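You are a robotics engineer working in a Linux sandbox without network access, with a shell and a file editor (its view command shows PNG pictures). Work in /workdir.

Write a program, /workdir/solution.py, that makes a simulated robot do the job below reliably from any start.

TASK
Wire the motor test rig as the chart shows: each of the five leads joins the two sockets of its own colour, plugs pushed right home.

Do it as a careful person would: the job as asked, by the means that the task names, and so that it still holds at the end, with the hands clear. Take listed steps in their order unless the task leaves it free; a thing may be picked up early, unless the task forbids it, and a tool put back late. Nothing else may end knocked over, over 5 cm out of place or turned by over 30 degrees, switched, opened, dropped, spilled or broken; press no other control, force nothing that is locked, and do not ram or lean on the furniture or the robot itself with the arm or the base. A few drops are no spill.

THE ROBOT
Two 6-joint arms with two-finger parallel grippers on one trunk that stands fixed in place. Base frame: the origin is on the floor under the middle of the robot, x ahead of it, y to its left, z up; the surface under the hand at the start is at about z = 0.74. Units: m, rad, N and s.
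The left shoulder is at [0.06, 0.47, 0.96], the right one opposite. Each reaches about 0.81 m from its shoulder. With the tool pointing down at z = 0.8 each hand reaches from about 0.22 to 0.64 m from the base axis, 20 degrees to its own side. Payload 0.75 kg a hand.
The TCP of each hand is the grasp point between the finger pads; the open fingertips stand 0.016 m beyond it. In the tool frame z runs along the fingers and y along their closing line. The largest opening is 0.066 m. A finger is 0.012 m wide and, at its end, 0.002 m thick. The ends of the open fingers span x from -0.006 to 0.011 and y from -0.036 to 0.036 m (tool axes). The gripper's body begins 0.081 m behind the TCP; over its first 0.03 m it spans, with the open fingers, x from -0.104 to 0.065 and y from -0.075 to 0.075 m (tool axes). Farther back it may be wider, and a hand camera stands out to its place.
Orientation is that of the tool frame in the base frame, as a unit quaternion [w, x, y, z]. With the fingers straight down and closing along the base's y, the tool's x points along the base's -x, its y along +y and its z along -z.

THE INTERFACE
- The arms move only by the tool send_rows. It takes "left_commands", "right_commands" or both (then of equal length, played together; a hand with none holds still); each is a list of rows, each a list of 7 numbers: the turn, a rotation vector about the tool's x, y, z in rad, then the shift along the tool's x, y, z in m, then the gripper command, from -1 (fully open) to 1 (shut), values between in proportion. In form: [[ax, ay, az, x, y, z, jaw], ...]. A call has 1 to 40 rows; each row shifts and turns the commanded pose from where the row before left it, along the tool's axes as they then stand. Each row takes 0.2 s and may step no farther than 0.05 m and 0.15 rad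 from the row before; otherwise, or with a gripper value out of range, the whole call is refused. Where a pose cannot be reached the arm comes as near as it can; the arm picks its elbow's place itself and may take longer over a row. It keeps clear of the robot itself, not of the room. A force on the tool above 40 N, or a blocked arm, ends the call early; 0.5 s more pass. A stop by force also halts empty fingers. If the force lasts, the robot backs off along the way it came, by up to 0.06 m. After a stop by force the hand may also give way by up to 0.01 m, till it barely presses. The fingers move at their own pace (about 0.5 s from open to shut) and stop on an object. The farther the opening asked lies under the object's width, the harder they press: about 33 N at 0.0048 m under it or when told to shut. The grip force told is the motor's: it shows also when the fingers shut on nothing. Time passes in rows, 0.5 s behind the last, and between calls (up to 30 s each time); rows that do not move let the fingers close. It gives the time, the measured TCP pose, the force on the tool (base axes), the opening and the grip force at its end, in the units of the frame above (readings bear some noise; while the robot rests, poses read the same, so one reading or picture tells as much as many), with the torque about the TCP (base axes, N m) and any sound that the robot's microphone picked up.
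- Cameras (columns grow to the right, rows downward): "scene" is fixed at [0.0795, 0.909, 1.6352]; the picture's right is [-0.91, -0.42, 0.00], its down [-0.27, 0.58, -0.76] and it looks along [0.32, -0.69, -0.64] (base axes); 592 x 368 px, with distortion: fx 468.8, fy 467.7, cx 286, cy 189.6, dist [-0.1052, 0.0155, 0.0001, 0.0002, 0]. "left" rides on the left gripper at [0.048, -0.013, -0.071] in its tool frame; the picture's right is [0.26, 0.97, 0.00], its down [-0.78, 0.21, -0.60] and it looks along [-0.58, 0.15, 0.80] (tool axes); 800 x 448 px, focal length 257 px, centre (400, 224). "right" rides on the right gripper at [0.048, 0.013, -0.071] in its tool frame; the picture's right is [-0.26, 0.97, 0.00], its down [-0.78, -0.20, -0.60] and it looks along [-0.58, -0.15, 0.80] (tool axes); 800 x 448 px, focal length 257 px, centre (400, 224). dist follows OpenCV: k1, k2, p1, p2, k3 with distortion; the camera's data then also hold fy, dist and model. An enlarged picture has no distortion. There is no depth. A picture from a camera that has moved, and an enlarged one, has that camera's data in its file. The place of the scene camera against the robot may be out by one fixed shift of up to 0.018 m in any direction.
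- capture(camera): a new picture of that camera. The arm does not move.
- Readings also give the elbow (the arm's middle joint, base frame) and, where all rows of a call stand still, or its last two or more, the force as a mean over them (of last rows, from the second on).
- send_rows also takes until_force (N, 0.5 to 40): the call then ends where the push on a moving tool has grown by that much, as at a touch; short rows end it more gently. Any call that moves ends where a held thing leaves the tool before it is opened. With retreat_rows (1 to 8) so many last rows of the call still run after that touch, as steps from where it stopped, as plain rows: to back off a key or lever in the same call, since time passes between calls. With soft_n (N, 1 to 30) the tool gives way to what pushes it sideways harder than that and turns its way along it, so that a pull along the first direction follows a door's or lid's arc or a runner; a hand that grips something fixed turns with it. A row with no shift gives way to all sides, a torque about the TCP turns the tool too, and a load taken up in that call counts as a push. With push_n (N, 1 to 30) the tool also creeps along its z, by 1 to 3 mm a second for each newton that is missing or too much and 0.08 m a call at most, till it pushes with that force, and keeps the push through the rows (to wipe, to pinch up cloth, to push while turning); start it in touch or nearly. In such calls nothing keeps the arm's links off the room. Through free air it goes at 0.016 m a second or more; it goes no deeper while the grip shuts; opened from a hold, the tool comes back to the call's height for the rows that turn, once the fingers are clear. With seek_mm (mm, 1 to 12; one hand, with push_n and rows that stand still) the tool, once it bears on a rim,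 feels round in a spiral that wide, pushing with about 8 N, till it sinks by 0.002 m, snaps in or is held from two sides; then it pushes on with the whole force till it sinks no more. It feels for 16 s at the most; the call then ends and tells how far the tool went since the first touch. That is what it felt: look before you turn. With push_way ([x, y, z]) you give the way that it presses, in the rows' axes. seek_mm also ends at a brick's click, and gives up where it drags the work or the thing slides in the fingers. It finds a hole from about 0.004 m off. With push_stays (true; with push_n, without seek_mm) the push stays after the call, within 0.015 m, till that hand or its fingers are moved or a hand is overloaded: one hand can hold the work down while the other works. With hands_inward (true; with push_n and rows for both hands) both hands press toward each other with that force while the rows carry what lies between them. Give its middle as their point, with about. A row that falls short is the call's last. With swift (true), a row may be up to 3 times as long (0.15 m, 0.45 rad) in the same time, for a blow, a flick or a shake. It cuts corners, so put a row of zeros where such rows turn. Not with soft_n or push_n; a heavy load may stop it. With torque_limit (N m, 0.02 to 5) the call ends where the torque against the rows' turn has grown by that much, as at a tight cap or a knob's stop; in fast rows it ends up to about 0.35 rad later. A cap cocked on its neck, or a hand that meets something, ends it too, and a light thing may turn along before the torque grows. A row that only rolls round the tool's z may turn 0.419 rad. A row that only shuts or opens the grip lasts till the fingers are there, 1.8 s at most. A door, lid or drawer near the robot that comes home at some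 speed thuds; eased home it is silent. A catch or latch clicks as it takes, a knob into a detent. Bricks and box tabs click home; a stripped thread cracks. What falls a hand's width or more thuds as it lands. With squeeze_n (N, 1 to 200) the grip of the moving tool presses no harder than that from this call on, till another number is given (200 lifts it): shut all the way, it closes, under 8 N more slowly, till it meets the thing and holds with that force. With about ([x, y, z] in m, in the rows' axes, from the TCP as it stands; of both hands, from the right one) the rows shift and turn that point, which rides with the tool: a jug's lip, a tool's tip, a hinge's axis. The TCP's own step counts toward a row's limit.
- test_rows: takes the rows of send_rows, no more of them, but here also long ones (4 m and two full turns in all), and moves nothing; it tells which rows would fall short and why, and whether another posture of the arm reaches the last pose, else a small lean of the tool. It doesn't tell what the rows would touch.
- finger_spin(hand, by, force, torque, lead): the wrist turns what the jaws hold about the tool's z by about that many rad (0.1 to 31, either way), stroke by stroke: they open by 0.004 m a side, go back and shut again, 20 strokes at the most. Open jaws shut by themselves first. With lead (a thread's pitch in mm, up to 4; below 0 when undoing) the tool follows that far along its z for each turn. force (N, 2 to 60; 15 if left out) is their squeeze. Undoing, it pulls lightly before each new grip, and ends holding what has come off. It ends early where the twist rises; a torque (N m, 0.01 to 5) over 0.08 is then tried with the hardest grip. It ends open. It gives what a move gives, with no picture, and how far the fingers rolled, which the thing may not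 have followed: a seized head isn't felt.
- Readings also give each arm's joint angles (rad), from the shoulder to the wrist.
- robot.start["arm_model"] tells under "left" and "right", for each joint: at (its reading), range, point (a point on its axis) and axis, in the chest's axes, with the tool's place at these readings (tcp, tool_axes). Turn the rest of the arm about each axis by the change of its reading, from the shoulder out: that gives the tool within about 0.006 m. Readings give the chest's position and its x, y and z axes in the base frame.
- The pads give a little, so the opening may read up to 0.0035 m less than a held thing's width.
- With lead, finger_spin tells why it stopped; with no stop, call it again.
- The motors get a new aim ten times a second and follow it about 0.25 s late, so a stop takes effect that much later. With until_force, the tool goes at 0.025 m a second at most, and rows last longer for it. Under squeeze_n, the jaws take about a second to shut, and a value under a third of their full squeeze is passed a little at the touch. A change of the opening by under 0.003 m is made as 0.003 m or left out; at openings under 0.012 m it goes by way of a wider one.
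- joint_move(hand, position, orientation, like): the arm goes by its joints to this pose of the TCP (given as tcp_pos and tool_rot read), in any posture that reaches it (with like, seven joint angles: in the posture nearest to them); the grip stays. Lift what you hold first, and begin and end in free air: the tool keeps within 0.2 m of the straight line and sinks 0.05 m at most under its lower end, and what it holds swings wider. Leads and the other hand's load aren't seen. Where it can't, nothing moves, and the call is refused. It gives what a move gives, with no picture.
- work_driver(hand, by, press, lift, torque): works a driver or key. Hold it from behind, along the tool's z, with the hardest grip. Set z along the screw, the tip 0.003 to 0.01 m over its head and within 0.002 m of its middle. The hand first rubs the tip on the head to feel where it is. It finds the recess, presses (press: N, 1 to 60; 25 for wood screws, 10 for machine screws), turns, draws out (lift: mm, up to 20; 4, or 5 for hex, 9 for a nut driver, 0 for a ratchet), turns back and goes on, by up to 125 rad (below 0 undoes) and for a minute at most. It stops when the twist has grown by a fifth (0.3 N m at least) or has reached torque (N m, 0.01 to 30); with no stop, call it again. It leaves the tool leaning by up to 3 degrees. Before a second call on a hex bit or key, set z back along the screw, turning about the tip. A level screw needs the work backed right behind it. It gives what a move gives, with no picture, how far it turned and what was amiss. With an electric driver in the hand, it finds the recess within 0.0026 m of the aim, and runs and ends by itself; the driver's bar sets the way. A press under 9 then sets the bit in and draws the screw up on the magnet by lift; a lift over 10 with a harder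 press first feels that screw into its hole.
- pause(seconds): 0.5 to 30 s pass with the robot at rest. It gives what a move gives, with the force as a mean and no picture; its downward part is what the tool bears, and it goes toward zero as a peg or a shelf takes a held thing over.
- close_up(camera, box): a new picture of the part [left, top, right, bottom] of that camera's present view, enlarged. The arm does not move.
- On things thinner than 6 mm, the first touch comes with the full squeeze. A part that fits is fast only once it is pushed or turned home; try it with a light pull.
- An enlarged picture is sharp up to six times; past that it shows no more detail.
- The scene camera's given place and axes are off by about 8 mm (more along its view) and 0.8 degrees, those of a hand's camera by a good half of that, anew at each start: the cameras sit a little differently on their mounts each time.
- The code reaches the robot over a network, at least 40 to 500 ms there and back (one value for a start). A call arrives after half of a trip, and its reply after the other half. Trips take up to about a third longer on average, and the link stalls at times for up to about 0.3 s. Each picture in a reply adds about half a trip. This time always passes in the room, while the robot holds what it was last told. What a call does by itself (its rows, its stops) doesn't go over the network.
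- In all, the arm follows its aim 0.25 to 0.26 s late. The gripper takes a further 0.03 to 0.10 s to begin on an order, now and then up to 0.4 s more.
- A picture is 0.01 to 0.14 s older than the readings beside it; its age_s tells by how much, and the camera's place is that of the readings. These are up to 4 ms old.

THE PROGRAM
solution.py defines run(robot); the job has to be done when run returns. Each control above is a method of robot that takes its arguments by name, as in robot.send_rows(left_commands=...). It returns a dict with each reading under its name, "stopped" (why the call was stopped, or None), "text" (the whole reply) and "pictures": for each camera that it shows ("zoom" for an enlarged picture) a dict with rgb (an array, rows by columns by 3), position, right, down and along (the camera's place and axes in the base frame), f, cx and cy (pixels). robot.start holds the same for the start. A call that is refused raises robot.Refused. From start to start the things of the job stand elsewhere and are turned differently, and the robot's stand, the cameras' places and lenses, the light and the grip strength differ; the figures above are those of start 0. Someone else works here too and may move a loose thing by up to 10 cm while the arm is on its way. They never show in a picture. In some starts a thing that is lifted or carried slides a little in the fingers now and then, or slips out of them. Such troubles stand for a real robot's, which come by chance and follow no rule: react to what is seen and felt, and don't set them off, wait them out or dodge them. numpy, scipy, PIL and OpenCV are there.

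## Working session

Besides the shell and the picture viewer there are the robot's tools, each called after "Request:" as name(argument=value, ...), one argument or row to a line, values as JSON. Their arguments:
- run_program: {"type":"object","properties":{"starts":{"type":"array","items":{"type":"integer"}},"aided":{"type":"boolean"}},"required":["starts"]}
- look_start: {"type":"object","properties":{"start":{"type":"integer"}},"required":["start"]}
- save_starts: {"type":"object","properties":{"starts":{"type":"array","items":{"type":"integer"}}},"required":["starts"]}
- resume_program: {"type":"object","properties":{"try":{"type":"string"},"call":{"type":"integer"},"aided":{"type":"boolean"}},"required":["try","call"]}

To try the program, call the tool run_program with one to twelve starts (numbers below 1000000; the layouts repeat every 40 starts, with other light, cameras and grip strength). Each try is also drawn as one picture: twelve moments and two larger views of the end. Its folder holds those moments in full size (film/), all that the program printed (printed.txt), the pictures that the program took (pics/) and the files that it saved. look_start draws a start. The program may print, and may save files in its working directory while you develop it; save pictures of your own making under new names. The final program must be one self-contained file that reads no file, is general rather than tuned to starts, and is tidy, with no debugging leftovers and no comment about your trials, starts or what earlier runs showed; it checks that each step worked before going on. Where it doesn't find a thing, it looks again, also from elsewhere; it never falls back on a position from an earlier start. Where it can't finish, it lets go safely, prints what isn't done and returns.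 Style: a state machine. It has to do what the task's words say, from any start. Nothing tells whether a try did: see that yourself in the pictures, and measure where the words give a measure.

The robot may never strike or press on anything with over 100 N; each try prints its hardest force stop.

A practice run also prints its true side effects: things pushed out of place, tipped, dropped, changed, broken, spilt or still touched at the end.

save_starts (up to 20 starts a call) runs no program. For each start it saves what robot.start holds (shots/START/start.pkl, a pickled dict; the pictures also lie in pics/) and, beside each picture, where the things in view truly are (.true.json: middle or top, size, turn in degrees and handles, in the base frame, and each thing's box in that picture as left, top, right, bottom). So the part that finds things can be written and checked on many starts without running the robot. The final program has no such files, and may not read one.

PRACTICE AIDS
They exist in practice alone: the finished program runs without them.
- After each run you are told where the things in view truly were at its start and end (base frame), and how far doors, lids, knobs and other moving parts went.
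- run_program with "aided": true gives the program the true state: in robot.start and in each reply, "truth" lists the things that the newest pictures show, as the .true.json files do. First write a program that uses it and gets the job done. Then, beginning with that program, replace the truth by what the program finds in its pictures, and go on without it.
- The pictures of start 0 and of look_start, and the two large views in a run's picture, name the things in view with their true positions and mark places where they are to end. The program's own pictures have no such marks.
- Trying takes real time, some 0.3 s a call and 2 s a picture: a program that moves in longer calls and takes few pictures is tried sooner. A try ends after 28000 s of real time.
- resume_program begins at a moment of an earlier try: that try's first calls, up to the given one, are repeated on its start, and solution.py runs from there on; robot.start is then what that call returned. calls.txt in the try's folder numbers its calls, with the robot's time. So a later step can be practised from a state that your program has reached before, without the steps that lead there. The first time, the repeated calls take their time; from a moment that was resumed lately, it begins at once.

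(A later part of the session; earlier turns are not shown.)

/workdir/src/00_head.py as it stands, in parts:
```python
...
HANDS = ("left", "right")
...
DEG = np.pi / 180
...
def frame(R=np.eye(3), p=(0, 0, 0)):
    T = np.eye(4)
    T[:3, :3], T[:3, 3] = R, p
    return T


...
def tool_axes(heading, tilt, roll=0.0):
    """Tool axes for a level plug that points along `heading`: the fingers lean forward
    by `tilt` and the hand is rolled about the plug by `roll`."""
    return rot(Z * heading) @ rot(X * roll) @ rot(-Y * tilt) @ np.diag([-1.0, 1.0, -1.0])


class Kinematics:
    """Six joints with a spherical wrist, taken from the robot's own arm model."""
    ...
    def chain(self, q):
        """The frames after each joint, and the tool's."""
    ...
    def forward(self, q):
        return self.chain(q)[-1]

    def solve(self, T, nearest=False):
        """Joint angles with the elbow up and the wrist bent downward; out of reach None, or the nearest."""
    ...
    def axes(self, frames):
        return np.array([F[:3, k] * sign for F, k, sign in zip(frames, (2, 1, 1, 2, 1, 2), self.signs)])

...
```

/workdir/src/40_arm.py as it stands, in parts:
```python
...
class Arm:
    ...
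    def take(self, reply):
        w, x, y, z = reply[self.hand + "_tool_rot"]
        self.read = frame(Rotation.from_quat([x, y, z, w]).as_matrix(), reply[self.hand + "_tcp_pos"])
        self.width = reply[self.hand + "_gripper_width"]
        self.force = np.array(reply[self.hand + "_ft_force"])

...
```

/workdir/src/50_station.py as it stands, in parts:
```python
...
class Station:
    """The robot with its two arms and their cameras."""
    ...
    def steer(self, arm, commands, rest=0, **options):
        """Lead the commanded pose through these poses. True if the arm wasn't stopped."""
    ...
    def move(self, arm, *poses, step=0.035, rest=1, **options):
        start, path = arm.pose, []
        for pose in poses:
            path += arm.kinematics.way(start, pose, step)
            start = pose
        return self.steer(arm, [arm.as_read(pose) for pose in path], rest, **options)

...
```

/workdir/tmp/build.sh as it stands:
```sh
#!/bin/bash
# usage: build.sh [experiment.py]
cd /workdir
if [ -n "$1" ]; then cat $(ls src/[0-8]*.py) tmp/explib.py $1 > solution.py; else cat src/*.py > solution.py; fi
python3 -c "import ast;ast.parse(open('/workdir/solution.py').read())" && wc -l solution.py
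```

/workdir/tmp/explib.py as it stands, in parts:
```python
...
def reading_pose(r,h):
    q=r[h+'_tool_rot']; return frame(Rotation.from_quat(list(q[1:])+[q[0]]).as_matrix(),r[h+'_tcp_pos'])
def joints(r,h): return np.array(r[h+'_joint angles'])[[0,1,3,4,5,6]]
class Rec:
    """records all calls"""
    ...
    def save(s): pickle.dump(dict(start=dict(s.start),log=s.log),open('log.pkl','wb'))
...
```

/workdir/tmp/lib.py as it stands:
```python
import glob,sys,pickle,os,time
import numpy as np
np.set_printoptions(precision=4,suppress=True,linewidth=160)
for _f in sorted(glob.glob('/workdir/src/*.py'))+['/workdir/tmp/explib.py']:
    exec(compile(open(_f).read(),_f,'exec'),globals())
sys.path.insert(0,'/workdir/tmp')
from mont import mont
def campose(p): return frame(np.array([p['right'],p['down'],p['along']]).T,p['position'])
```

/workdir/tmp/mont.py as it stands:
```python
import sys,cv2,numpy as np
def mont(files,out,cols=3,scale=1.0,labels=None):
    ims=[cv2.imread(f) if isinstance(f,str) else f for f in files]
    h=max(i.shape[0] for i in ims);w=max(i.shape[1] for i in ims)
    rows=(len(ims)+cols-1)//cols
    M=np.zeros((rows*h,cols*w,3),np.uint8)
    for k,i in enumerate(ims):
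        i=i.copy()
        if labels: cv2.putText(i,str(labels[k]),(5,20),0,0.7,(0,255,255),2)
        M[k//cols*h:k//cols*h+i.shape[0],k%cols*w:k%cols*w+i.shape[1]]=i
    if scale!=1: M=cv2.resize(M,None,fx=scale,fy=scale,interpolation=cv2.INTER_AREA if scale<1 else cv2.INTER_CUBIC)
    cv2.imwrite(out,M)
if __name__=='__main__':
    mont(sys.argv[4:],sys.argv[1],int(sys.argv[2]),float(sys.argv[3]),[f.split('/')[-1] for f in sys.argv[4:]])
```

View /workdir/tmp/o.png

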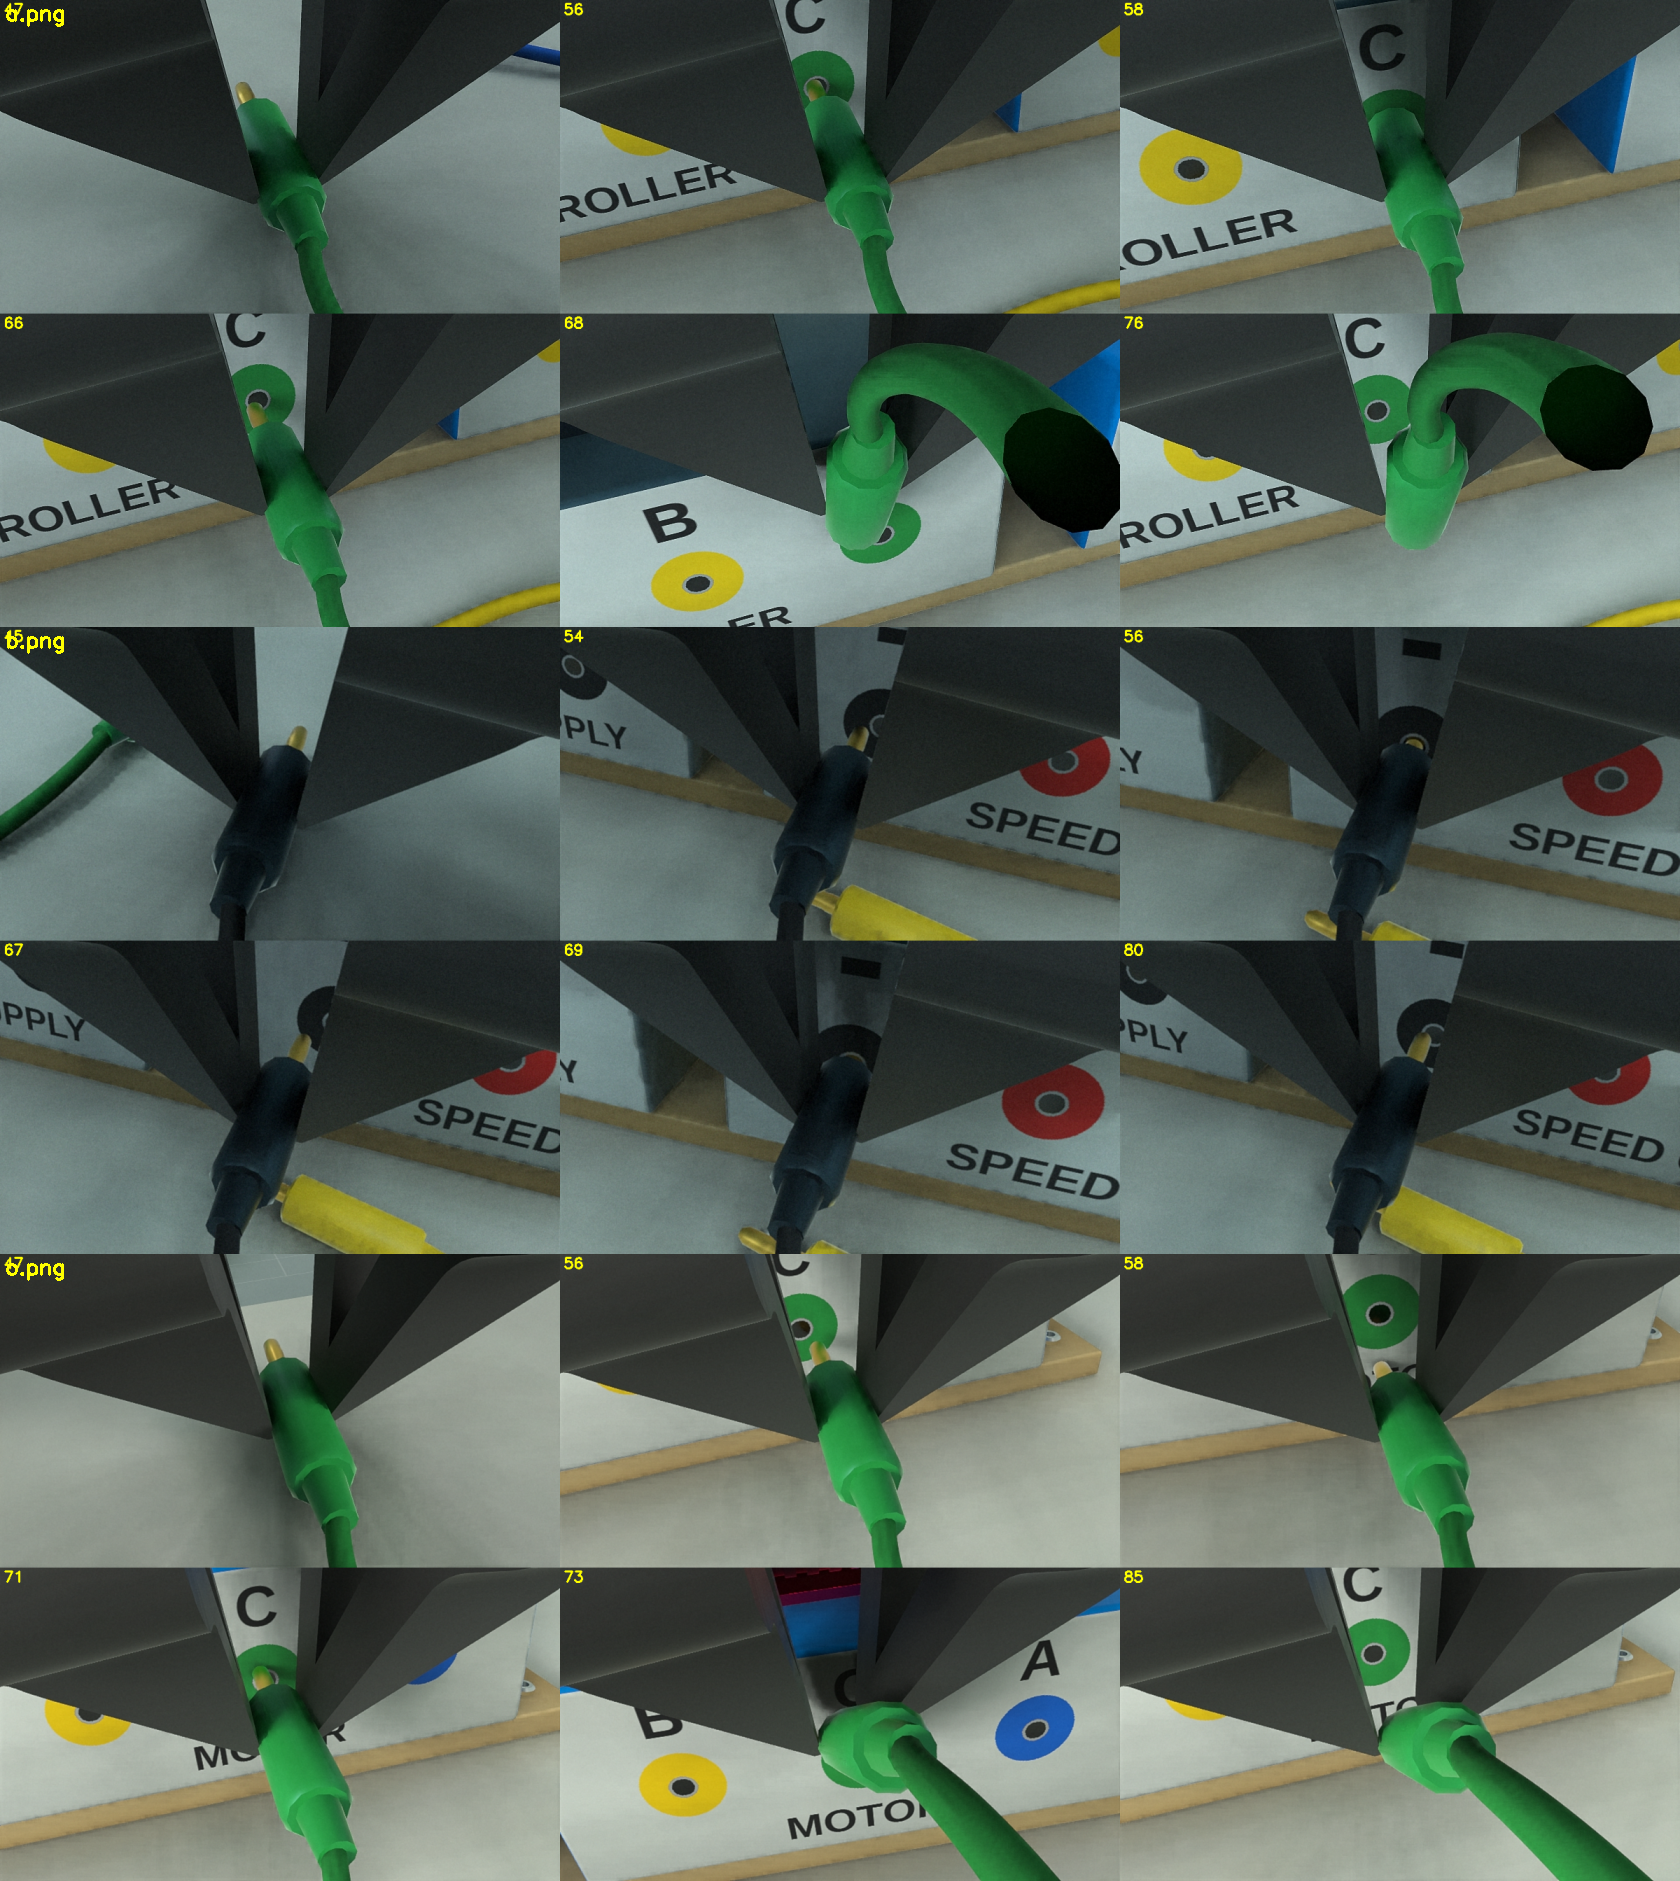

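```bash
cd /workdir && cat > tmp/c4.py <<'E'
exec(open('tmp/lib.py').read())
for run in ('008_start0','008_start4','008_start7'):
    D=pickle.load(open(f'runs/{run}/log.pkl','rb')); st=D['start']
    kin={h:Kinematics(st['arm_model'][h],np.array(st['chest position'])) for h in HANDS}
    rows=[]; last={}
    for i,c in enumerate(D['log']):
        if c['name']!='send_rows': continue
        h=[k for k in c['args'] if 'commands' in k][0].split('_')[0]; r=c['reply']
        q=joints(r,h); qc=kin[h].solve(c['cmd'][h],True); fr=kin[h].chain(q); ax=kin[h].axes(fr); p=fr[-1][:3,3]
        F=np.array(r.get(h+'_mean force',r[h+'_ft_force'])); M=np.array(r[h+'_ft_torque'])
        tau=np.array([a@(np.cross(p-f[:3,3],F)+M) for a,f in zip(ax,fr)])
        qr=kin[h].solve(reading_pose(r,h),True)
        if 'push_n' not in c['args'] and i>30: rows.append((i,qc-qr,tau,qr-last.get(h,qr)))
        last[h]=qr
    L=np.array([r[1] for r in rows]);T=np.array([r[2] for r in rows])
    print(run,[np.round(np.polyfit(L[:,j],-T[:,j],1),2) for j in range(6)])
    if run=='008_start7':
        for i,l,t,d in rows[:34]: print(i,'dq',np.round(d*1000,1),'lag',np.round(l*1000,1),'tau',np.round(-t,2))
E
python3 tmp/c4.py
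```

```text
008_start0 [array([-22.52,  -0.3 ]), array([44.  , -0.27]), array([145.7 ,   0.11]), array([-11.02,  -0.04]), array([-15.85,   0.51]), array([5.1 , 0.01])]
008_start4 [array([ 0.27, -0.44]), array([31.61, -0.07]), array([81.94, -0.04]), array([ 3.05, -0.03]), array([8.27, 0.47]), array([2.18, 0.02])]
008_start7 [array([ 5.64, -0.54]), array([39.7 ,  0.12]), array([71.28,  0.32]), array([ 1.44, -0.04]), array([8.28, 0.75]), array([1.78, 0.01])]
32 dq [ -0.6  86.9   0.4  -9.9 -85.   22. ] lag [ 5.7  7.7  8.9 -5.6 -0.7 11. ] tau [ 0.09  0.86  0.01  0.08 -0.44  0.09]
33 dq [  4.2  13.2   1.5 -12.7   3.5  16.4] lag [ 7.6  3.5 16.5 -2.9 -4.2  5.7] tau [ 0.27  1.49  0.8   0.22 -0.02  0.08]
34 dq [ 0.2 -0.9  6.1 17.6 -6.  -8.2] lag [  9.  -13.5  17.8  -0.5  -6.2  -6.2] tau [-0.07  0.1   1.99  0.18  1.23 -0.09]
35 dq [  1.2  -0.5   8.7 -14.9   2.5   4.1] lag [  9.2 -17.6  10.3  -5.6   7.4   7.7] tau [-0.04 -0.6   2.59  0.23  2.11  0.08]
36 dq [  0.8  -1.3 -14.2  10.9   4.8  -6.8] lag [  8.4 -20.4  -2.3   3.4   2.6  -3.5] tau [ 0.09 -1.98 -1.21 -0.14  0.02 -0.06]
37 dq [  2.4  -2.2  -0.2 -13.   -8.5  10.7] lag [  6.  -20.9  15.9  -3.6  -5.    3.8] tau [ 0.08 -0.51  2.54  0.32  1.88  0.09]
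38 dq [-1.3 -2.3 13.3 11.1  6.7 -2.8] lag [ -7.7 -18.6   9.5   5.3   4.3 -11.4] tau [-0.82 -0.3   2.49 -0.09  1.9  -0.07]
39 dq [ -0.8  17.2  -9.    0.3 -16.4  -0.3] lag [-0.9  3.   1.7 -7.2 -4.1  3.6] tau [ 0.08 -0.47 -2.61 -0.26 -1.67 -0.01]
40 dq [  0.4  15.   -1.3 -12.  -21.1   6.7] lag [-1.3  6.4  3.  -6.4  0.7  8.7] tau [-0.37  0.25 -1.3  -0.31 -0.87  0.07]
41 dq [-0.5  1.2 -2.1 12.7 17.5  6.2] lag [ -6.8 -12.8  13.4   0.9  -0.8   2.4] tau [-0.54  0.31  1.74  0.12  1.16  0.12]
42 dq [ -1.6  -1.4   2.7 -12.8 -10.2  -7.2] lag [ -5.2 -15.3  15.   -6.3  -6.7  -8.3] tau [-0.33  0.22  2.11 -0.11  1.32 -0.13]
43 dq [ 1.  -0.   1.9 12.6 13.9 -6.2] lag [ -6.2 -17.7  14.8   1.1  -4.5  -2.2] tau [-0.48 -0.26  2.07  0.03  1.63 -0.02]
44 dq [  0.    0.2   1.6 -13.6 -14.5  15.6] lag [ -6.2 -20.3  13.2  -5.3  -6.1   0.2] tau [-0.67 -0.49  2.1  -0.08  1.6   0.07]
45 dq [ -0.4  -3.8  -9.7  12.1   9.9 -14.9] lag [ -5.8 -19.1  -1.1   2.6  -0.   -2.9] tau [-0.47 -1.66 -0.05 -0.26  0.64 -0.09]
46 dq [-0.9 -3.1 -2.2  2.4 -5.1 -1.4] lag [ -4.8 -16.    1.1   0.2   5.   -1.5] tau [-0.37  0.69  1.91  0.01  0.97 -0.08]
48 dq [  202.3   -36.7   -59.   -205.4  -514.7 -1526. ] lag [ -4.9  -1.8  -4.3   5.6  -5.  -17.4] tau [ 0.16 -0.28 -2.63 -0.42 -1.49 -0.17]
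49 dq [-23.4  23.8 -42.2  34.4  13.6 -68.9] lag [ -1.6   3.1 -10.   -1.8   1.3   2.3] tau [ 0.08 -0.41 -2.78 -0.24 -1.46 -0.03]
50 dq [  7.8  -1.3  -4.5 -22.5  -1.   28.7] lag [  2.7 -13.6  -5.5   0.6 -13.6   0. ] tau [ 0.5  -1.07 -2.49 -0.19 -1.27 -0.02]
51 dq [ -4.6  -0.2  -0.4  21.1  -4.8 -14. ] lag [ -4.7 -18.   13.   -0.5 -14.4  -4. ] tau [-0.69  0.02  1.6   0.04  0.89 -0.04]
52 dq [  2.   -1.9   8.  -17.4 -10.   13.8] lag [  5.3 -20.5   9.   -3.   -4.4   0.2] tau [-0.29 -0.22  2.46  0.21  1.39  0.04]
53 dq [ 0.  -0.2 -4.2 10.5 16.7 -7.3] lag [  5.3 -22.9  -8.8   6.5   0.5 -10.4] tau [ 0.17 -3.   -1.62 -0.21 -0.24 -0.06]
54 dq [  2.7  -0.8  -1.4 -17.   -4.5  -0. ] lag [  2.6 -24.5  -7.4   3.5 -11.  -11.8] tau [ 0.05 -2.38 -0.97 -0.26 -0.   -0.06]
59 dq [  2.4  -7.   20.1 -21.4 -23.9  20.6] lag [  7.8 -10.6  14.4   8.7  10.7   2.4] tau [ 0.7  -0.2   4.43  0.63  2.69  0.14]
60 dq [  4.5 -13.8  27.5 -12.3 -19.7  20. ] lag [ 13.7 -13.9  20.5   7.9  18.    5.9] tau [ 0.65 -0.38  5.43  0.71  3.32  0.15]
61 dq [ 19.3 -11.8  42.8  -8.8  11.7  31.5] lag [  5.2 -18.7  10.2   3.3  -5.5  -1.4] tau [-0.01 -0.28  2.48  0.24  1.49  0.06]
62 dq [ 11.5 -17.4  35.9 -17.8 -15.2  27.2] lag [  4.7 -17.5   5.9   7.3  -1.5  -3.9] tau [-0.74 -1.06  2.56  0.14  1.78  0.09]
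63 dq [ -2.9  -2.3  -4.3 -30.3 -45.5  43.3] lag [ -4.9 -17.2 -12.6  -6.3   2.6  10.8] tau [ 0.24 -2.57 -1.41 -0.11 -0.33  0.01]
64 dq [-0.9 -0.5 -5.6 14.8 14.4  7.1] lag [  8.1 -16.7 -10.6  -1.1   4.2   5.5] tau [ 0.76 -3.11 -2.29  0.03 -0.66  0.13]
69 dq [ -0.3  -1.3  30.6  -5.1 -12.7   8.2] lag [  9.9 -18.3   6.6  -3.8  -2.9   9.8] tau [ 0.17 -0.73  2.86  0.19  2.04  0.05]
70 dq [  9.5 -17.2  32.1  -8.6 -12.7  19.4] lag [ 10.3 -20.2  10.6  -4.4  -5.    8.9] tau [0.24 0.31 3.37 0.29 2.05 0.06]
71 dq [  9.  -20.2  39.6 -11.5 -19.1  18. ] lag [ 11.4 -18.5   5.9  -2.3   0.1  10. ] tau [ 0.56 -0.77  2.85  0.33  1.96  0.06]
72 dq [ 10.4 -18.9  33.7  -9.2 -12.3  19. ] lag [ 11.4 -17.5   6.   -2.9  -1.   10.6] tau [-0.06 -0.77  2.6   0.15  1.78  0.04]
73 dq [ 11.4 -16.9  32.7 -12.8 -14.3  23. ] lag [ 10.7 -18.    6.1  -0.3   0.7   7.9] tau [-0.31 -0.14  3.14  0.17  1.95  0.07]
74 dq [  17.1   19.4   51.1 -174.7 -109.7  172.5] lag [11.  11.9  2.2 -2.4  3.4  4.7] tau [0.28 2.15 1.71 0.23 0.38 0.03]
```

```bash
cd /workdir && cat > tmp/e5.py <<'E'
def run(robot):
    robot=Rec(robot)
    try: go(robot)
    finally: robot.save()
def brief(r): return ' | '.join(l for l in r['text'].split('\n') if not l.startswith(('left_','right_','chest','clock')) and 'joints allow' not in l)
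def jm(st,a,T):
    q=a.kinematics.solve(T); x,y,z,w=Rotation.from_matrix(T[:3,:3]).as_quat()
    r=st.robot.joint_move(hand=a.hand,position=[float(v) for v in T[:3,3]],orientation=[float(v) for v in (w,x,y,z)],like=[float(v) for v in np.insert(q,2,0)])
    a.take(r); a.command=T; return r
def go(robot):
    st=robot.st=Station(robot); rng=np.random.default_rng(0)
    st.move(st.arms['right'],frame(tool_axes(0,0),[0.28,-0.42,1.0]))
    a=st.arms['left']; K=a.kinematics
    T=frame(tool_axes(0,25*DEG),[0.45,0.12,0.9]); r=jm(st,a,T); print(brief(r),r['clock']); q0=K.solve(T)
    for k in range(3): st.steer(a,[],rest=3)
    for s in list(range(0,24,2))+list(range(24,-24,-2))+list(range(-24,1,2)):
        st.steer(a,[K.forward(q0+s*1e-3)],rest=3)
    for k in range(8):
        q=q0+rng.uniform(-.05,.05,6)
        st.steer(a,[K.forward(q+s*1e-3*np.array([1,1,-1,1,1,1])) for s in (20,20,-16,-16,13,13,-10,-10,8,8,-6,-6,4,4,-2,-2,0)],rest=3)
    for k in range(12):
        q=q0+rng.uniform(-.05,.05,6); sg=np.array([1,1,-1,1,1,1])*(1 if k<6 else -1)
        st.steer(a,[K.forward(q-s*1e-3*sg) for s in (25,25,20,15,10,6,3,0)],rest=4)
    st.steer(a,[K.forward(q0+.3)],rest=0)
    for k in range(5): st.steer(a,[],rest=1)
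    robot.pause(seconds=10)
E
tmp/build.sh tmp/e5.py
```

```text
843 solution.py
```

Request:
run_program(
  starts=[0,7],
)

```text
start 0: the program ran to its end; ended at 178 s after 81 calls; force stops 0; side effects: rear bench is still touched; picture: runs/009_start0/film.png
truly, at the start (base frame, m): blue lead middle [0.299, 0.099, 0.742]; blue plug middle [0.285, 0.267, 0.745], turned 6.0 degrees; blue plug middle [0.314, -0.07, 0.745], turned 5.0 degrees; red lead middle [0.344, 0.046, 0.742]; red plug middle [0.325, 0.214, 0.745], turned -180.0 degrees; red plug middle [0.363, -0.122, 0.745], turned -10.0 degrees; green lead middle [0.431, -0.106, 0.742]; green plug middle [0.422, 0.063, 0.745], turned -177.0 degrees; green plug middle [0.44, -0.274, 0.745], turned 4.0 degrees; black lead middle [0.453, 0.155, 0.742]; black plug middle [0.4, 0.315, 0.745], turned -162.0 degrees; black plug middle [0.508, -0.005, 0.745], turned 20.0 degrees; yellow lead middle [0.435, 0.052, 0.742]; yellow plug middle [0.404, 0.218, 0.745], turned -171.0 degrees; yellow plug middle [0.466, -0.114, 0.745], turned 47.0 degrees; scrap tray middle [0.5, -0.425, 0.751], turned -90.0 degrees
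truly, at the end (base frame, m): blue lead middle [0.299, 0.099, 0.742]; blue plug middle [0.285, 0.267, 0.745], turned 6.0 degrees; blue plug middle [0.314, -0.07, 0.745], turned 5.0 degrees; red lead middle [0.344, 0.046, 0.742]; red plug middle [0.325, 0.214, 0.745], turned -180.0 degrees; red plug middle [0.363, -0.122, 0.745], turned -10.0 degrees; green lead middle [0.431, -0.106, 0.742]; green plug middle [0.422, 0.063, 0.745], turned -177.0 degrees; green plug middle [0.44, -0.274, 0.745], turned 4.0 degrees; black lead middle [0.453, 0.155, 0.742]; black plug middle [0.4, 0.315, 0.745], turned -162.0 degrees; black plug middle [0.508, -0.005, 0.745], turned 20.0 degrees; yellow lead middle [0.435, 0.052, 0.742]; yellow plug middle [0.404, 0.218, 0.745], turned -171.0 degrees; yellow plug middle [0.466, -0.114, 0.745], turned 47.0 degrees; clutch nut middle [0.36, -0.52, 0.746], turned -90.0 degrees
 5.0

start 7: the program ran to its end; ended at 172 s after 81 calls; force stops 0; side effects: rear bench is still touched; picture: runs/009_start7/film.png
truly, at the start (base frame, m): blue lead middle [0.324, -0.194, 0.742]; blue plug middle [0.292, -0.028, 0.745], turned -1.0 degrees; blue plug middle [0.356, -0.359, 0.745], turned -6.0 degrees; red lead middle [0.343, -0.118, 0.743]; red plug middle [0.378, 0.047, 0.745], turned 172.0 degrees; red plug middle [0.308, -0.283, 0.745], turned -21.0 degrees; green lead middle [0.468, -0.172, 0.743]; green plug middle [0.523, -0.012, 0.746], turned -96.0 degrees; green plug middle [0.414, -0.332, 0.745], turned -10.0 degrees; black lead middle [0.435, -0.081, 0.742]; black plug middle [0.445, 0.087, 0.745], turned 175.0 degrees; black plug middle [0.414, -0.249, 0.745], turned -9.0 degrees; yellow lead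 middle [0.503, -0.088, 0.742]; yellow plug middle [0.52, 0.08, 0.745], turned 172.0 degrees; yellow plug middle [0.488, -0.256, 0.745], turned 55.0 degrees; wiring chart middle [0.744, -0.118, 0.873], turned -89.0 degrees
truly, at the end (base frame, m): blue lead middle [0.324, -0.194, 0.742]; blue plug middle [0.292, -0.028, 0.745], turned -1.0 degrees; blue plug middle [0.356, -0.359, 0.745], turned -6.0 degrees; red lead middle [0.343, -0.118, 0.743]; red plug middle [0.378, 0.047, 0.745], turned 172.0 degrees; red plug middle [0.308, -0.283, 0.745], turned -21.0 degrees; green lead middle [0.468, -0.172, 0.743]; green plug middle [0.523, -0.012, 0.746], turned -96.0 degrees; green plug middle [0.414, -0.332, 0.745], turned -10.0 degrees; black lead middle [0.435, -0.081, 0.742]; black plug middle [0.445, 0.087, 0.745], turned 175.0 degrees; black plug middle [0.414, -0.249, 0.745], turned -9.0 degrees; yellow lead middle [0.503, -0.088, 0.742]; yellow plug middle [0.52, 0.08, 0.745], turned 172.0 degrees; yellow plug middle [0.488, -0.256, 0.745], turned 55.0 degrees; clutch nut middle [0.36, -0.67, 0.746], turned -90.0 degrees
 4.4
```

```bash
cd /workdir && cat > tmp/c5.py <<'E'
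exec(open('tmp/lib.py').read())
for run in ('009_start0','009_start7'):
    D=pickle.load(open(f'runs/{run}/log.pkl','rb')); st=D['start']; h='left'
    kin=Kinematics(st['arm_model'][h],np.array(st['chest position']))
    q0=kin.solve(frame(tool_axes(0,25*DEG),[0.45,0.12,0.9])); print(run,q0)
    for i,c in enumerate(D['log']):
        if i<2 or i>73: continue
        r=c['reply']; q=joints(r,h); qc=kin.solve(c['cmd'][h],True); qr=kin.solve(reading_pose(r,h),True)
        if run=='009_start7' and i<53 and i%2: continue
        print(i,'c %5.0f'%((qc-q0)[0]*1000),'q',' '.join('%5.0f'%v for v in (q-q0)*1000),' lag',' '.join('%5.1f'%v for v in (qc-q)*1000),' tcp',np.round((reading_pose(r,h)-c['cmd'][h])[:3,3]*1000,1), np.round((qr-q)*1000,0) if i%10==0 else '')
E
python3 tmp/c5.py
```

```text
009_start0 [ 0.8533  0.4718  1.5078 -0.4158  0.9081  1.0696]
2 c     0 q    -3     8     3     8    -0    -5  lag   3.3  -8.2  -3.2  -7.8   0.1   4.6  tcp [-0.7  2.4 -6. ] 
3 c     0 q    -3     8     5     8    -0    -5  lag   3.3  -8.2  -5.2  -7.8   0.1   4.6  tcp [-0.8  2.3 -6.3] 
4 c     0 q    -3     8     5     8    -0    -5  lag   3.3  -8.2  -5.2  -7.8   0.1   4.6  tcp [-0.9  2.3 -6.6] 
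5 c    -0 q    -3     8     5     8    -0    -5  lag   3.3  -8.2  -5.2  -7.8   0.1   4.6  tcp [-1.   2.4 -6.7] 
6 c     2 q    -3    10     5     2     3    -2  lag   5.3  -8.2  -3.2   0.2  -0.9   3.6  tcp [ 0.3  3.  -5.9] 
7 c     4 q    -0    15     5     4     7     0  lag   4.3 -11.2  -1.2   0.2  -2.9   3.6  tcp [ 0.4  3.  -6.5] 
8 c     6 q     2    15     9     8    10     3  lag   4.3  -9.2  -3.2  -1.8  -3.9   2.6  tcp [ 0.1  3.7 -6.3] 
9 c     8 q     4    15    12     8     8     7  lag   4.3  -7.2  -4.2   0.2   0.1   0.6  tcp [ 0.1  2.7 -5.2] 
10 c    10 q     4    17    12    11    10     7  lag   6.3  -7.2  -2.2  -0.8   0.1   2.6  tcp [ 1.   3.1 -4.8] [ 1.  0.  1. -0. -2.  1.]
11 c    12 q     7    18    16    13    10    10  lag   5.3  -6.2  -4.2  -0.8   2.1   1.6  tcp [ 0.9  3.  -4.7] 
12 c    14 q     7    20    17    15    10    12  lag   7.3  -6.2  -3.2  -0.8   4.1   1.6  tcp [ 1.2  3.  -4.5] 
13 c    16 q    13    25    19    16    22    12  lag   3.3  -9.2  -3.2   0.2  -5.9   3.6  tcp [-0.4  3.6 -6. ] 
14 c    18 q    14    25    21    16    21    17  lag   4.3  -7.2  -3.2   2.2  -2.9   0.6  tcp [ 0.7  3.4 -5. ] 
15 c    20 q    16    27    21    18    22    19  lag   4.3  -7.2  -1.2   2.2  -1.9   0.6  tcp [ 0.7  3.3 -4.8] 
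16 c    22 q    18    31    23    18    22    19  lag   4.3  -9.2  -1.2   4.2   0.1   2.6  tcp [ 1.2  2.7 -5. ] 
17 c    24 q    20    32    24    20    24    21  lag   4.3  -8.2  -0.2   4.2   0.1   2.6  tcp [ 1.3  2.6 -4.6] 
18 c    22 q    20    32    26    22    27    21  lag   2.3 -10.2  -4.2   0.2  -4.9   0.6  tcp [-1.   3.7 -7.3] 
19 c    20 q    20    32    26    23    22    21  lag   0.3 -12.2  -6.2  -2.8  -1.9  -1.4  tcp [-2.5  2.6 -8.9] 
20 c    18 q    20    32    26    23    22    16  lag  -1.7 -14.2  -8.2  -4.8  -3.9   1.6  tcp [ -4.    2.6 -10.7] [ 1.  1.  1. -4. -0.  4.]
21 c    16 q    20    32    26    23    24    16  lag  -3.7 -16.2 -10.2  -6.8  -7.9  -0.4  tcp [ -5.7   2.9 -12.5] 
22 c    14 q    20    32    24    16    21    16  lag  -5.7 -18.2 -10.2  -1.8  -6.9  -2.4  tcp [ -6.3   2.9 -13.9] 
23 c    12 q    18    32    23    16    22    16  lag  -5.7 -20.2 -11.2  -3.8  -9.9  -4.4  tcp [ -6.4   3.4 -15. ] 
24 c    10 q    16    32    21    13    10    12  lag  -5.7 -22.2 -11.2  -2.8   0.1  -2.4  tcp [ -5.4   1.5 -15.4] 
25 c     8 q    11    32    19    13    14     5  lag  -2.7 -24.2 -11.2  -4.8  -5.9   2.6  tcp [ -6.    3.5 -17. ] 
26 c     6 q    11    32    19    11    10     5  lag  -4.7 -26.2 -13.2  -4.8  -3.9   0.6  tcp [ -6.8   3.2 -18.1] 
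27 c     4 q     9    32    17    11    10     5  lag  -4.7 -28.2 -13.2  -6.8  -5.9  -1.4  tcp [ -7.2   4.  -19.7] 
28 c     2 q     7    31    10     9    12     0  lag  -4.7 -29.2  -8.2  -6.8  -9.9   1.6  tcp [ -6.3   2.8 -18.9] 
29 c    -0 q     6    31     9     8    10     0  lag  -5.7 -31.2  -9.2  -7.8  -9.9  -0.4  tcp [ -6.3   3.2 -19.9] 
30 c    -2 q     2    31     7     8     1    -2  lag  -3.7 -33.2  -9.2  -9.8  -2.9  -0.4  tcp [ -6.    2.4 -20.1] [ 0. -1. -0. -2.  2.  2.]
31 c    -4 q    -0    29     3     8     7    -5  lag  -3.7 -33.2  -7.2 -11.8 -10.9   0.6  tcp [ -6.4   2.8 -21. ] 
32 c    -6 q    -0    22     3    -5    -6    -7  lag  -5.7 -28.2  -9.2  -0.8   0.1   0.6  tcp [ -5.2   1.2 -18.2] 
33 c    -8 q    -5    22     3    -5    -4   -12  lag  -2.7 -30.2 -11.2  -2.8  -3.9   3.6  tcp [ -5.6   2.8 -19.8] 
34 c   -10 q    -5    22     2    -5    -4   -12  lag  -4.7 -32.2 -12.2  -4.8  -5.9   1.6  tcp [ -6.8   2.6 -21.2] 
35 c   -12 q   -10    18     2    -5   -13   -14  lag  -1.7 -30.2 -14.2  -6.8   1.1   1.6  tcp [ -5.4   3.  -21. ] 
36 c   -14 q   -12    18    -4    -5    -9   -18  lag  -1.7 -32.2 -10.2  -8.8  -4.9   3.6  tcp [ -5.6   3.  -21.4] 
37 c   -16 q   -12    15    -7   -13   -14   -19  lag  -3.7 -31.2  -9.2  -2.8  -1.9   2.6  tcp [ -4.7   1.6 -20. ] 
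38 c   -18 q   -13    15    -7   -13   -13   -19  lag  -4.7 -33.2 -11.2  -4.8  -4.9   0.6  tcp [ -6.    2.3 -21.5] 
39 c   -20 q   -19    13   -12   -13   -18   -23  lag  -0.7 -33.2  -8.2  -6.8  -1.9   2.6  tcp [ -4.3   2.4 -21.3] 
40 c   -22 q   -19    13   -12   -13   -18   -25  lag  -2.7 -35.2 -10.2  -8.8  -3.9   2.6  tcp [ -5.5   2.5 -22.6] [ 0. -0.  0. -1.  0.  2.]
41 c   -24 q   -20     8   -14   -19   -20   -25  lag  -3.7 -32.2 -10.2  -4.8  -3.9   0.6  tcp [ -4.9   2.2 -21.5] 
42 c   -22 q   -20     6   -14   -19   -27   -25  lag  -1.7 -28.2  -8.2  -2.8   5.1   2.6  tcp [ -2.9   1.5 -18.7] 
43 c   -20 q   -20     6   -12   -17   -20   -26  lag   0.3 -26.2  -8.2  -2.8   0.1   5.6  tcp [ -2.3   2.6 -17.1] 
44 c   -18 q   -20     6   -14   -15   -13   -26  lag   2.3 -24.2  -4.2  -2.8  -4.9   7.6  tcp [ -1.5   4.  -15.1] 
45 c   -16 q   -20     6   -12   -15   -11   -25  lag   4.3 -22.2  -4.2  -0.8  -4.9   8.6  tcp [ -0.3   4.5 -13.7] 
46 c   -14 q   -17     6    -7   -17   -14   -16  lag   3.3 -20.2  -7.2   3.2   0.1   1.6  tcp [ -0.6   3.5 -12.9] 
47 c   -12 q   -17     6    -5   -10   -14   -16  lag   5.3 -18.2  -7.2  -1.8   2.1   3.6  tcp [ -0.3   3.5 -11.9] 
48 c   -10 q   -12     6    -5   -12   -11    -9  lag   2.3 -16.2  -5.2   2.2   1.1  -1.4  tcp [ -0.6   2.6 -10.3] 
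49 c    -8 q   -12     6    -5    -6    -6    -9  lag   4.3 -14.2  -3.2  -1.8  -1.9   0.6  tcp [-0.5  2.7 -8.9] 
50 c    -6 q   -10     6     0    -6    -9    -7  lag   4.3 -12.2  -6.2   0.2   3.1   0.6  tcp [-0.1  2.9 -8.6] [ 0. -0.  2. -1. -3.  4.]
51 c    -4 q    -7     6     0    -1     1    -7  lag   3.3 -10.2  -4.2  -2.8  -4.9   2.6  tcp [-1.   3.4 -7.7] 
52 c    -2 q    -7     6     3    -1    -4    -4  lag   5.3  -8.2  -5.2  -0.8   2.1   1.6  tcp [ 0.   2.9 -6.7] 
53 c    -0 q    -5     8     3     2     1    -4  lag   5.3  -8.2  -3.2  -1.8  -0.9   3.6  tcp [ 0.   3.2 -6.1] 
54 c    14 q    14    -4   -37   -50    34    44  lag   0.0 -19.2  -9.1   1.8  -2.6  -3.1  tcp [ -1.9   3.  -13.8] 
55 c    11 q    11    43    12    51    34   -52  lag   0.0 -20.2  -7.8  -7.3  -2.3   1.9  tcp [ -3.7   3.4 -13. ] 
56 c    36 q    35   -29    35   -31    36     2  lag   1.1 -17.8 -12.2  -1.3   0.4   1.8  tcp [ -2.6   3.5 -13. ] 
57 c   -20 q   -19    11   -38   -33    24    12  lag  -0.7 -18.9  -9.3  -4.4  -6.8   2.4  tcp [ -4.1   2.8 -14.7] 
58 c    12 q     9     6    59    53    22     9  lag   2.9 -17.8  -9.5  -4.7  -3.4   5.7  tcp [ -3.3   4.9 -13. ] 
59 c    19 q    20     8   -28    29    10   -25  lag  -0.8 -19.3  -8.7  -6.7  -7.4   5.7  tcp [ -4.2   3.1 -14.1] 
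60 c    -1 q    -1    55    56   -12    14   -21  lag  -0.1 -16.2 -12.8  -2.0  -6.8   2.8  tcp [ -4.    5.4 -12.1] [-1.  1. -3. -1.  1.  1.]
61 c     9 q     7    -1    -5    42   -25     9  lag   2.8 -15.4  -6.0  -2.8  -2.2   3.0  tcp [ -1.5   2.7 -11. ] 
62 c   -42 q   -48    39    45   -22    38   -54  lag   6.7  -5.9 -16.5  -3.9  -0.3   9.5  tcp [-2.5  6.7 -8.5] 
63 c   -16 q   -22   -27    16    30   -28   -56  lag   6.0  -8.2 -21.1  -0.2   1.2  10.8  tcp [ -1.9   6.4 -11.2] 
64 c   -10 q   -15   -23   -26    15   -18     7  lag   5.8  -7.3 -15.1  -6.8  -2.0   9.8  tcp [-1.5  5.4 -9.8] 
65 c   -30 q   -34    50     5   -41    12    35  lag   4.3  -6.0 -18.7   1.7   1.0   7.3  tcp [-2.2  6.  -8.6] 
66 c    -6 q   -10    53    10    -5    22    42  lag   4.4  -7.7 -10.2  -2.3  -9.9   7.1  tcp [-2.6  6.  -7.9] 
67 c    45 q    41     3    38     1     8    23  lag   4.2  -7.2 -12.4  -1.1  -5.0   5.2  tcp [-1.9  6.1 -8.4] 
68 c    -9 q    -5    53    17    42   -30    21  lag  -3.2 -29.7   3.9   1.4  -8.4   1.5  tcp [ -3.3   1.  -15.1] 
69 c    43 q    46    76   -47    41    54    44  lag  -2.9 -29.4  -1.7  -4.5  -5.8   1.4  tcp [ -3.9   1.9 -16.5] 
70 c   -35 q   -31    76    38    39     5   -26  lag  -3.8 -28.9   0.8  -6.6  -6.9  -1.1  tcp [ -5.    1.1 -14.9] [ 0. -0.  1.  2. -1. -0.]
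71 c    30 q    34    73   -23    11    -0    40  lag  -3.5 -30.8  -0.6  -6.9  -5.6   2.7  tcp [ -4.1   1.5 -16.9] 
72 c   -46 q   -40    55    12   -45    26   -47  lag  -5.6 -32.0  -0.7  -2.0  -4.0  -1.8  tcp [ -4.2   0.6 -17. ] 
73 c    26 q    30    34    37   -34    48   -47  lag  -3.9 -32.9   5.7  -9.2 -13.8   3.3  tcp [ -4.    1.1 -15.5] 
009_start7 [ 0.8532  0.4718  1.5075 -0.4157  0.9084  1.0693]
2 c     0 q     2    31     4     8    -0   -11  lag  -1.8 -31.2  -3.5  -7.7   0.4  11.3  tcp [ -4.1   1.1 -18.3] 
4 c     0 q     2    31     6     8    -0   -10  lag  -1.8 -31.2  -5.5  -7.7   0.4  10.3  tcp [ -4.2   1.3 -18.1] 
6 c     2 q     2    29    10     6    -0    -1  lag   0.2 -27.2  -7.5  -3.7   2.4   3.3  tcp [ -2.7   2.3 -16.4] 
8 c     6 q     2    29    10     9     5     1  lag   4.2 -23.2  -3.5  -2.7   1.4   5.3  tcp [ -0.6   3.  -13.1] 
10 c    10 q     6    29    15    15    10     1  lag   4.2 -19.2  -4.5  -4.7   0.4   9.3  tcp [ -0.3   3.6 -11.4] [-1.  0. -0. -2. -1.  1.]
12 c    14 q     9    29    17    18    12     6  lag   5.2 -15.2  -2.5  -3.7   2.4   8.3  tcp [ 0.5  2.8 -8.4] 
14 c    18 q    11    29    24    22    21    11  lag   7.2 -11.2  -5.5  -3.7  -2.6   7.3  tcp [ 0.9  4.8 -7.4] 
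16 c    22 q    16    31    27    23    22    15  lag   6.2  -9.2  -4.5  -0.7   0.4   7.3  tcp [ 1.3  4.1 -5.8] 
18 c    22 q    20    34    27    25    24    18  lag   2.2 -12.2  -4.5  -2.7  -1.6   4.3  tcp [-1.1  3.1 -8.3] 
20 c    18 q    20    36    27    23    27    18  lag  -1.8 -18.2  -8.5  -4.7  -8.6   0.3  tcp [ -4.4   3.7 -11.8] [-1. -1. -1.  1.  0. -0.]
22 c    14 q    16    34    25    23    15    13  lag  -1.8 -20.2 -10.5  -8.7  -0.6   1.3  tcp [ -5.3   2.9 -15. ] 
24 c    10 q    13    34    24    13    10    11  lag  -2.8 -24.2 -13.5  -2.7   0.4  -0.7  tcp [ -5.3   3.2 -16.9] 
26 c     6 q    11    34    18    13    12     6  lag  -4.8 -28.2 -11.5  -6.7  -5.6   0.3  tcp [ -6.6   3.1 -18.7] 
28 c     2 q     7    32    17     6     1     6  lag  -4.8 -30.2 -14.5  -3.7   1.4  -3.7  tcp [ -6.3   2.6 -20.5] 
30 c    -2 q     2    31    15     2     3    -1  lag  -3.8 -33.2 -16.5  -3.7  -4.6  -0.7  tcp [ -7.6   4.2 -23. ] [ 1.  0. -0.  2.  0.  1.]
32 c    -6 q    -1    25     8    -6    -6    -8  lag  -4.8 -31.2 -13.5   0.3   0.4   2.3  tcp [ -5.    2.9 -21.2] 
34 c   -10 q    -5    22     3    -3    -4   -11  lag  -4.8 -32.2 -12.5  -6.7  -5.6   1.3  tcp [ -6.8   2.9 -21.8] 
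36 c   -14 q    -8    18     3   -15   -11   -13  lag  -5.8 -32.2 -16.5   1.3  -2.6  -0.7  tcp [ -6.4   2.9 -22.2] 
38 c   -18 q   -13    13     1   -17   -16   -18  lag  -4.8 -31.2 -18.5  -0.7  -1.6   0.3  tcp [ -6.4   3.5 -22.2] 
40 c   -22 q   -19    10    -8   -13   -16   -20  lag  -2.8 -32.2 -13.5  -8.7  -5.6  -1.7  tcp [ -6.7   3.2 -22.7] [ 1.  0.  1. -0.  1. -2.]
42 c   -22 q   -20     8    -8   -19   -21   -20  lag  -1.8 -30.2 -13.5  -2.7  -0.6  -1.7  tcp [ -4.5   3.2 -21.1] 
44 c   -18 q   -20     8    -8   -19   -21   -20  lag   2.2 -26.2  -9.5   1.3   3.4   2.3  tcp [ -1.3   3.3 -16.7] 
46 c   -14 q   -20     8    -8   -13   -18   -20  lag   6.2 -22.2  -5.5  -0.7   4.4   6.3  tcp [  0.5   3.8 -13.3] 
48 c   -10 q   -17     8    -4    -6   -11   -18  lag   7.2 -18.2  -5.5  -3.7   1.4   8.3  tcp [  0.6   3.9 -10.7] 
50 c    -6 q   -12     8    -4    -1    -2   -13  lag   6.2 -14.2  -1.5  -4.7  -3.6   7.3  tcp [ 0.5  3.5 -7.8] [ 1.  0. -1. -2.  2.  2.]
52 c    -2 q    -7     8    -1     1     5    -8  lag   5.2 -10.2  -0.5  -2.7  -6.6   6.3  tcp [ 0.   3.4 -6.1] 
53 c     0 q    -5     8     1     1     3    -6  lag   5.2  -8.2  -0.5  -0.7  -2.6   6.3  tcp [ 0.8  2.7 -4.9] 
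54 c    14 q    13    -1   -39   -43    33    36  lag   0.9 -22.2  -6.4  -5.0  -1.3   5.6  tcp [ -1.5   1.9 -13.9] 
55 c    11 q    11    39    11    49    40   -51  lag  -0.1 -16.2  -6.2  -5.2  -8.1   1.6  tcp [ -3.3   3.4 -11. ] 
56 c    36 q    37   -29    34   -27    38     3  lag  -1.1 -17.8 -10.6  -5.1  -1.3   1.4  tcp [ -3.9   2.9 -13. ] 
57 c   -20 q   -22     6   -32   -31    24    11  lag   2.2 -13.9 -14.7  -6.2  -6.6   4.0  tcp [ -3.6   4.8 -13.4] 
58 c    12 q    11     4    64    48    19    17  lag   0.7 -15.8 -13.8   0.4  -0.1  -1.7  tcp [ -3.1   4.3 -12.5] 
59 c    19 q    20     8   -25    23     7   -15  lag  -1.0 -19.3 -11.0  -0.5  -4.1  -3.7  tcp [ -3.2   3.2 -13.6] 
60 c    -1 q    -1    60    53   -13    12   -18  lag  -0.2 -21.2  -9.1  -0.9  -4.5   0.5  tcp [ -3.7   4.5 -13.9] [ 0.  1.  1. -2. -3.  2.]
61 c     9 q     7    -1     1    46   -21    10  lag   2.6 -15.4 -11.4  -6.6  -5.9   2.6  tcp [ -3.6   4.3 -13.3] 
62 c   -42 q   -47    36    50   -24    36   -50  lag   5.6  -2.9 -20.8  -1.7   2.0   6.2  tcp [-2.8  6.7 -7.8] 
63 c   -16 q   -19   -27    17    23   -25   -44  lag   2.8  -8.1 -21.5   7.0  -1.6  -0.5  tcp [ -2.9   6.8 -11.4] 
64 c   -10 q   -13   -22   -27     9   -16     8  lag   3.7  -8.3 -13.5  -0.6  -3.8   9.5  tcp [-1.6  5.3 -9.6] 
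65 c   -30 q   -36    46     8   -41     8    36  lag   6.2  -2.0 -21.0   1.9   5.3   7.0  tcp [-2.   6.6 -7.7] 
66 c    -6 q    -7    55    11    -8    21    46  lag   1.2  -9.7 -10.6   0.9  -8.6   3.8  tcp [-3.   5.1 -8.2] 
67 c    45 q    41     3    45     1     5    25  lag   4.1  -7.2 -18.8  -0.9  -1.7   3.9  tcp [-2.6  6.4 -9.2] 
68 c    -9 q    -3    52    17    51   -27    27  lag  -5.3 -28.7   4.6  -7.5 -11.2  -3.8  tcp [ -4.4   0.3 -14.1] 
69 c    43 q    51    78   -43    39    48    55  lag  -8.1 -31.4  -5.1  -2.3   0.5  -9.0  tcp [ -5.3   0.4 -18.3] 
70 c   -35 q   -31    76    36    37     5   -25  lag  -3.9 -28.9   3.4  -4.4  -6.6  -1.5  tcp [ -4.2   0.6 -14.1] [ 1. -0.  2. -0. -1.  0.]
71 c    30 q    34    74   -25    16     1    43  lag  -3.6 -31.8   2.1 -11.8  -6.4   0.4  tcp [ -4.6   0.9 -17.7] 
72 c   -46 q   -43    53    11   -34    31   -51  lag  -2.8 -30.0   0.9 -12.8  -8.7   2.9  tcp [ -4.9   1.2 -16.7] 
73 c    26 q    30    32    45   -36    40   -41  lag  -4.0 -30.9  -1.6  -7.1  -5.5  -2.0  tcp [ -4.5   0.8 -16.4] 
```

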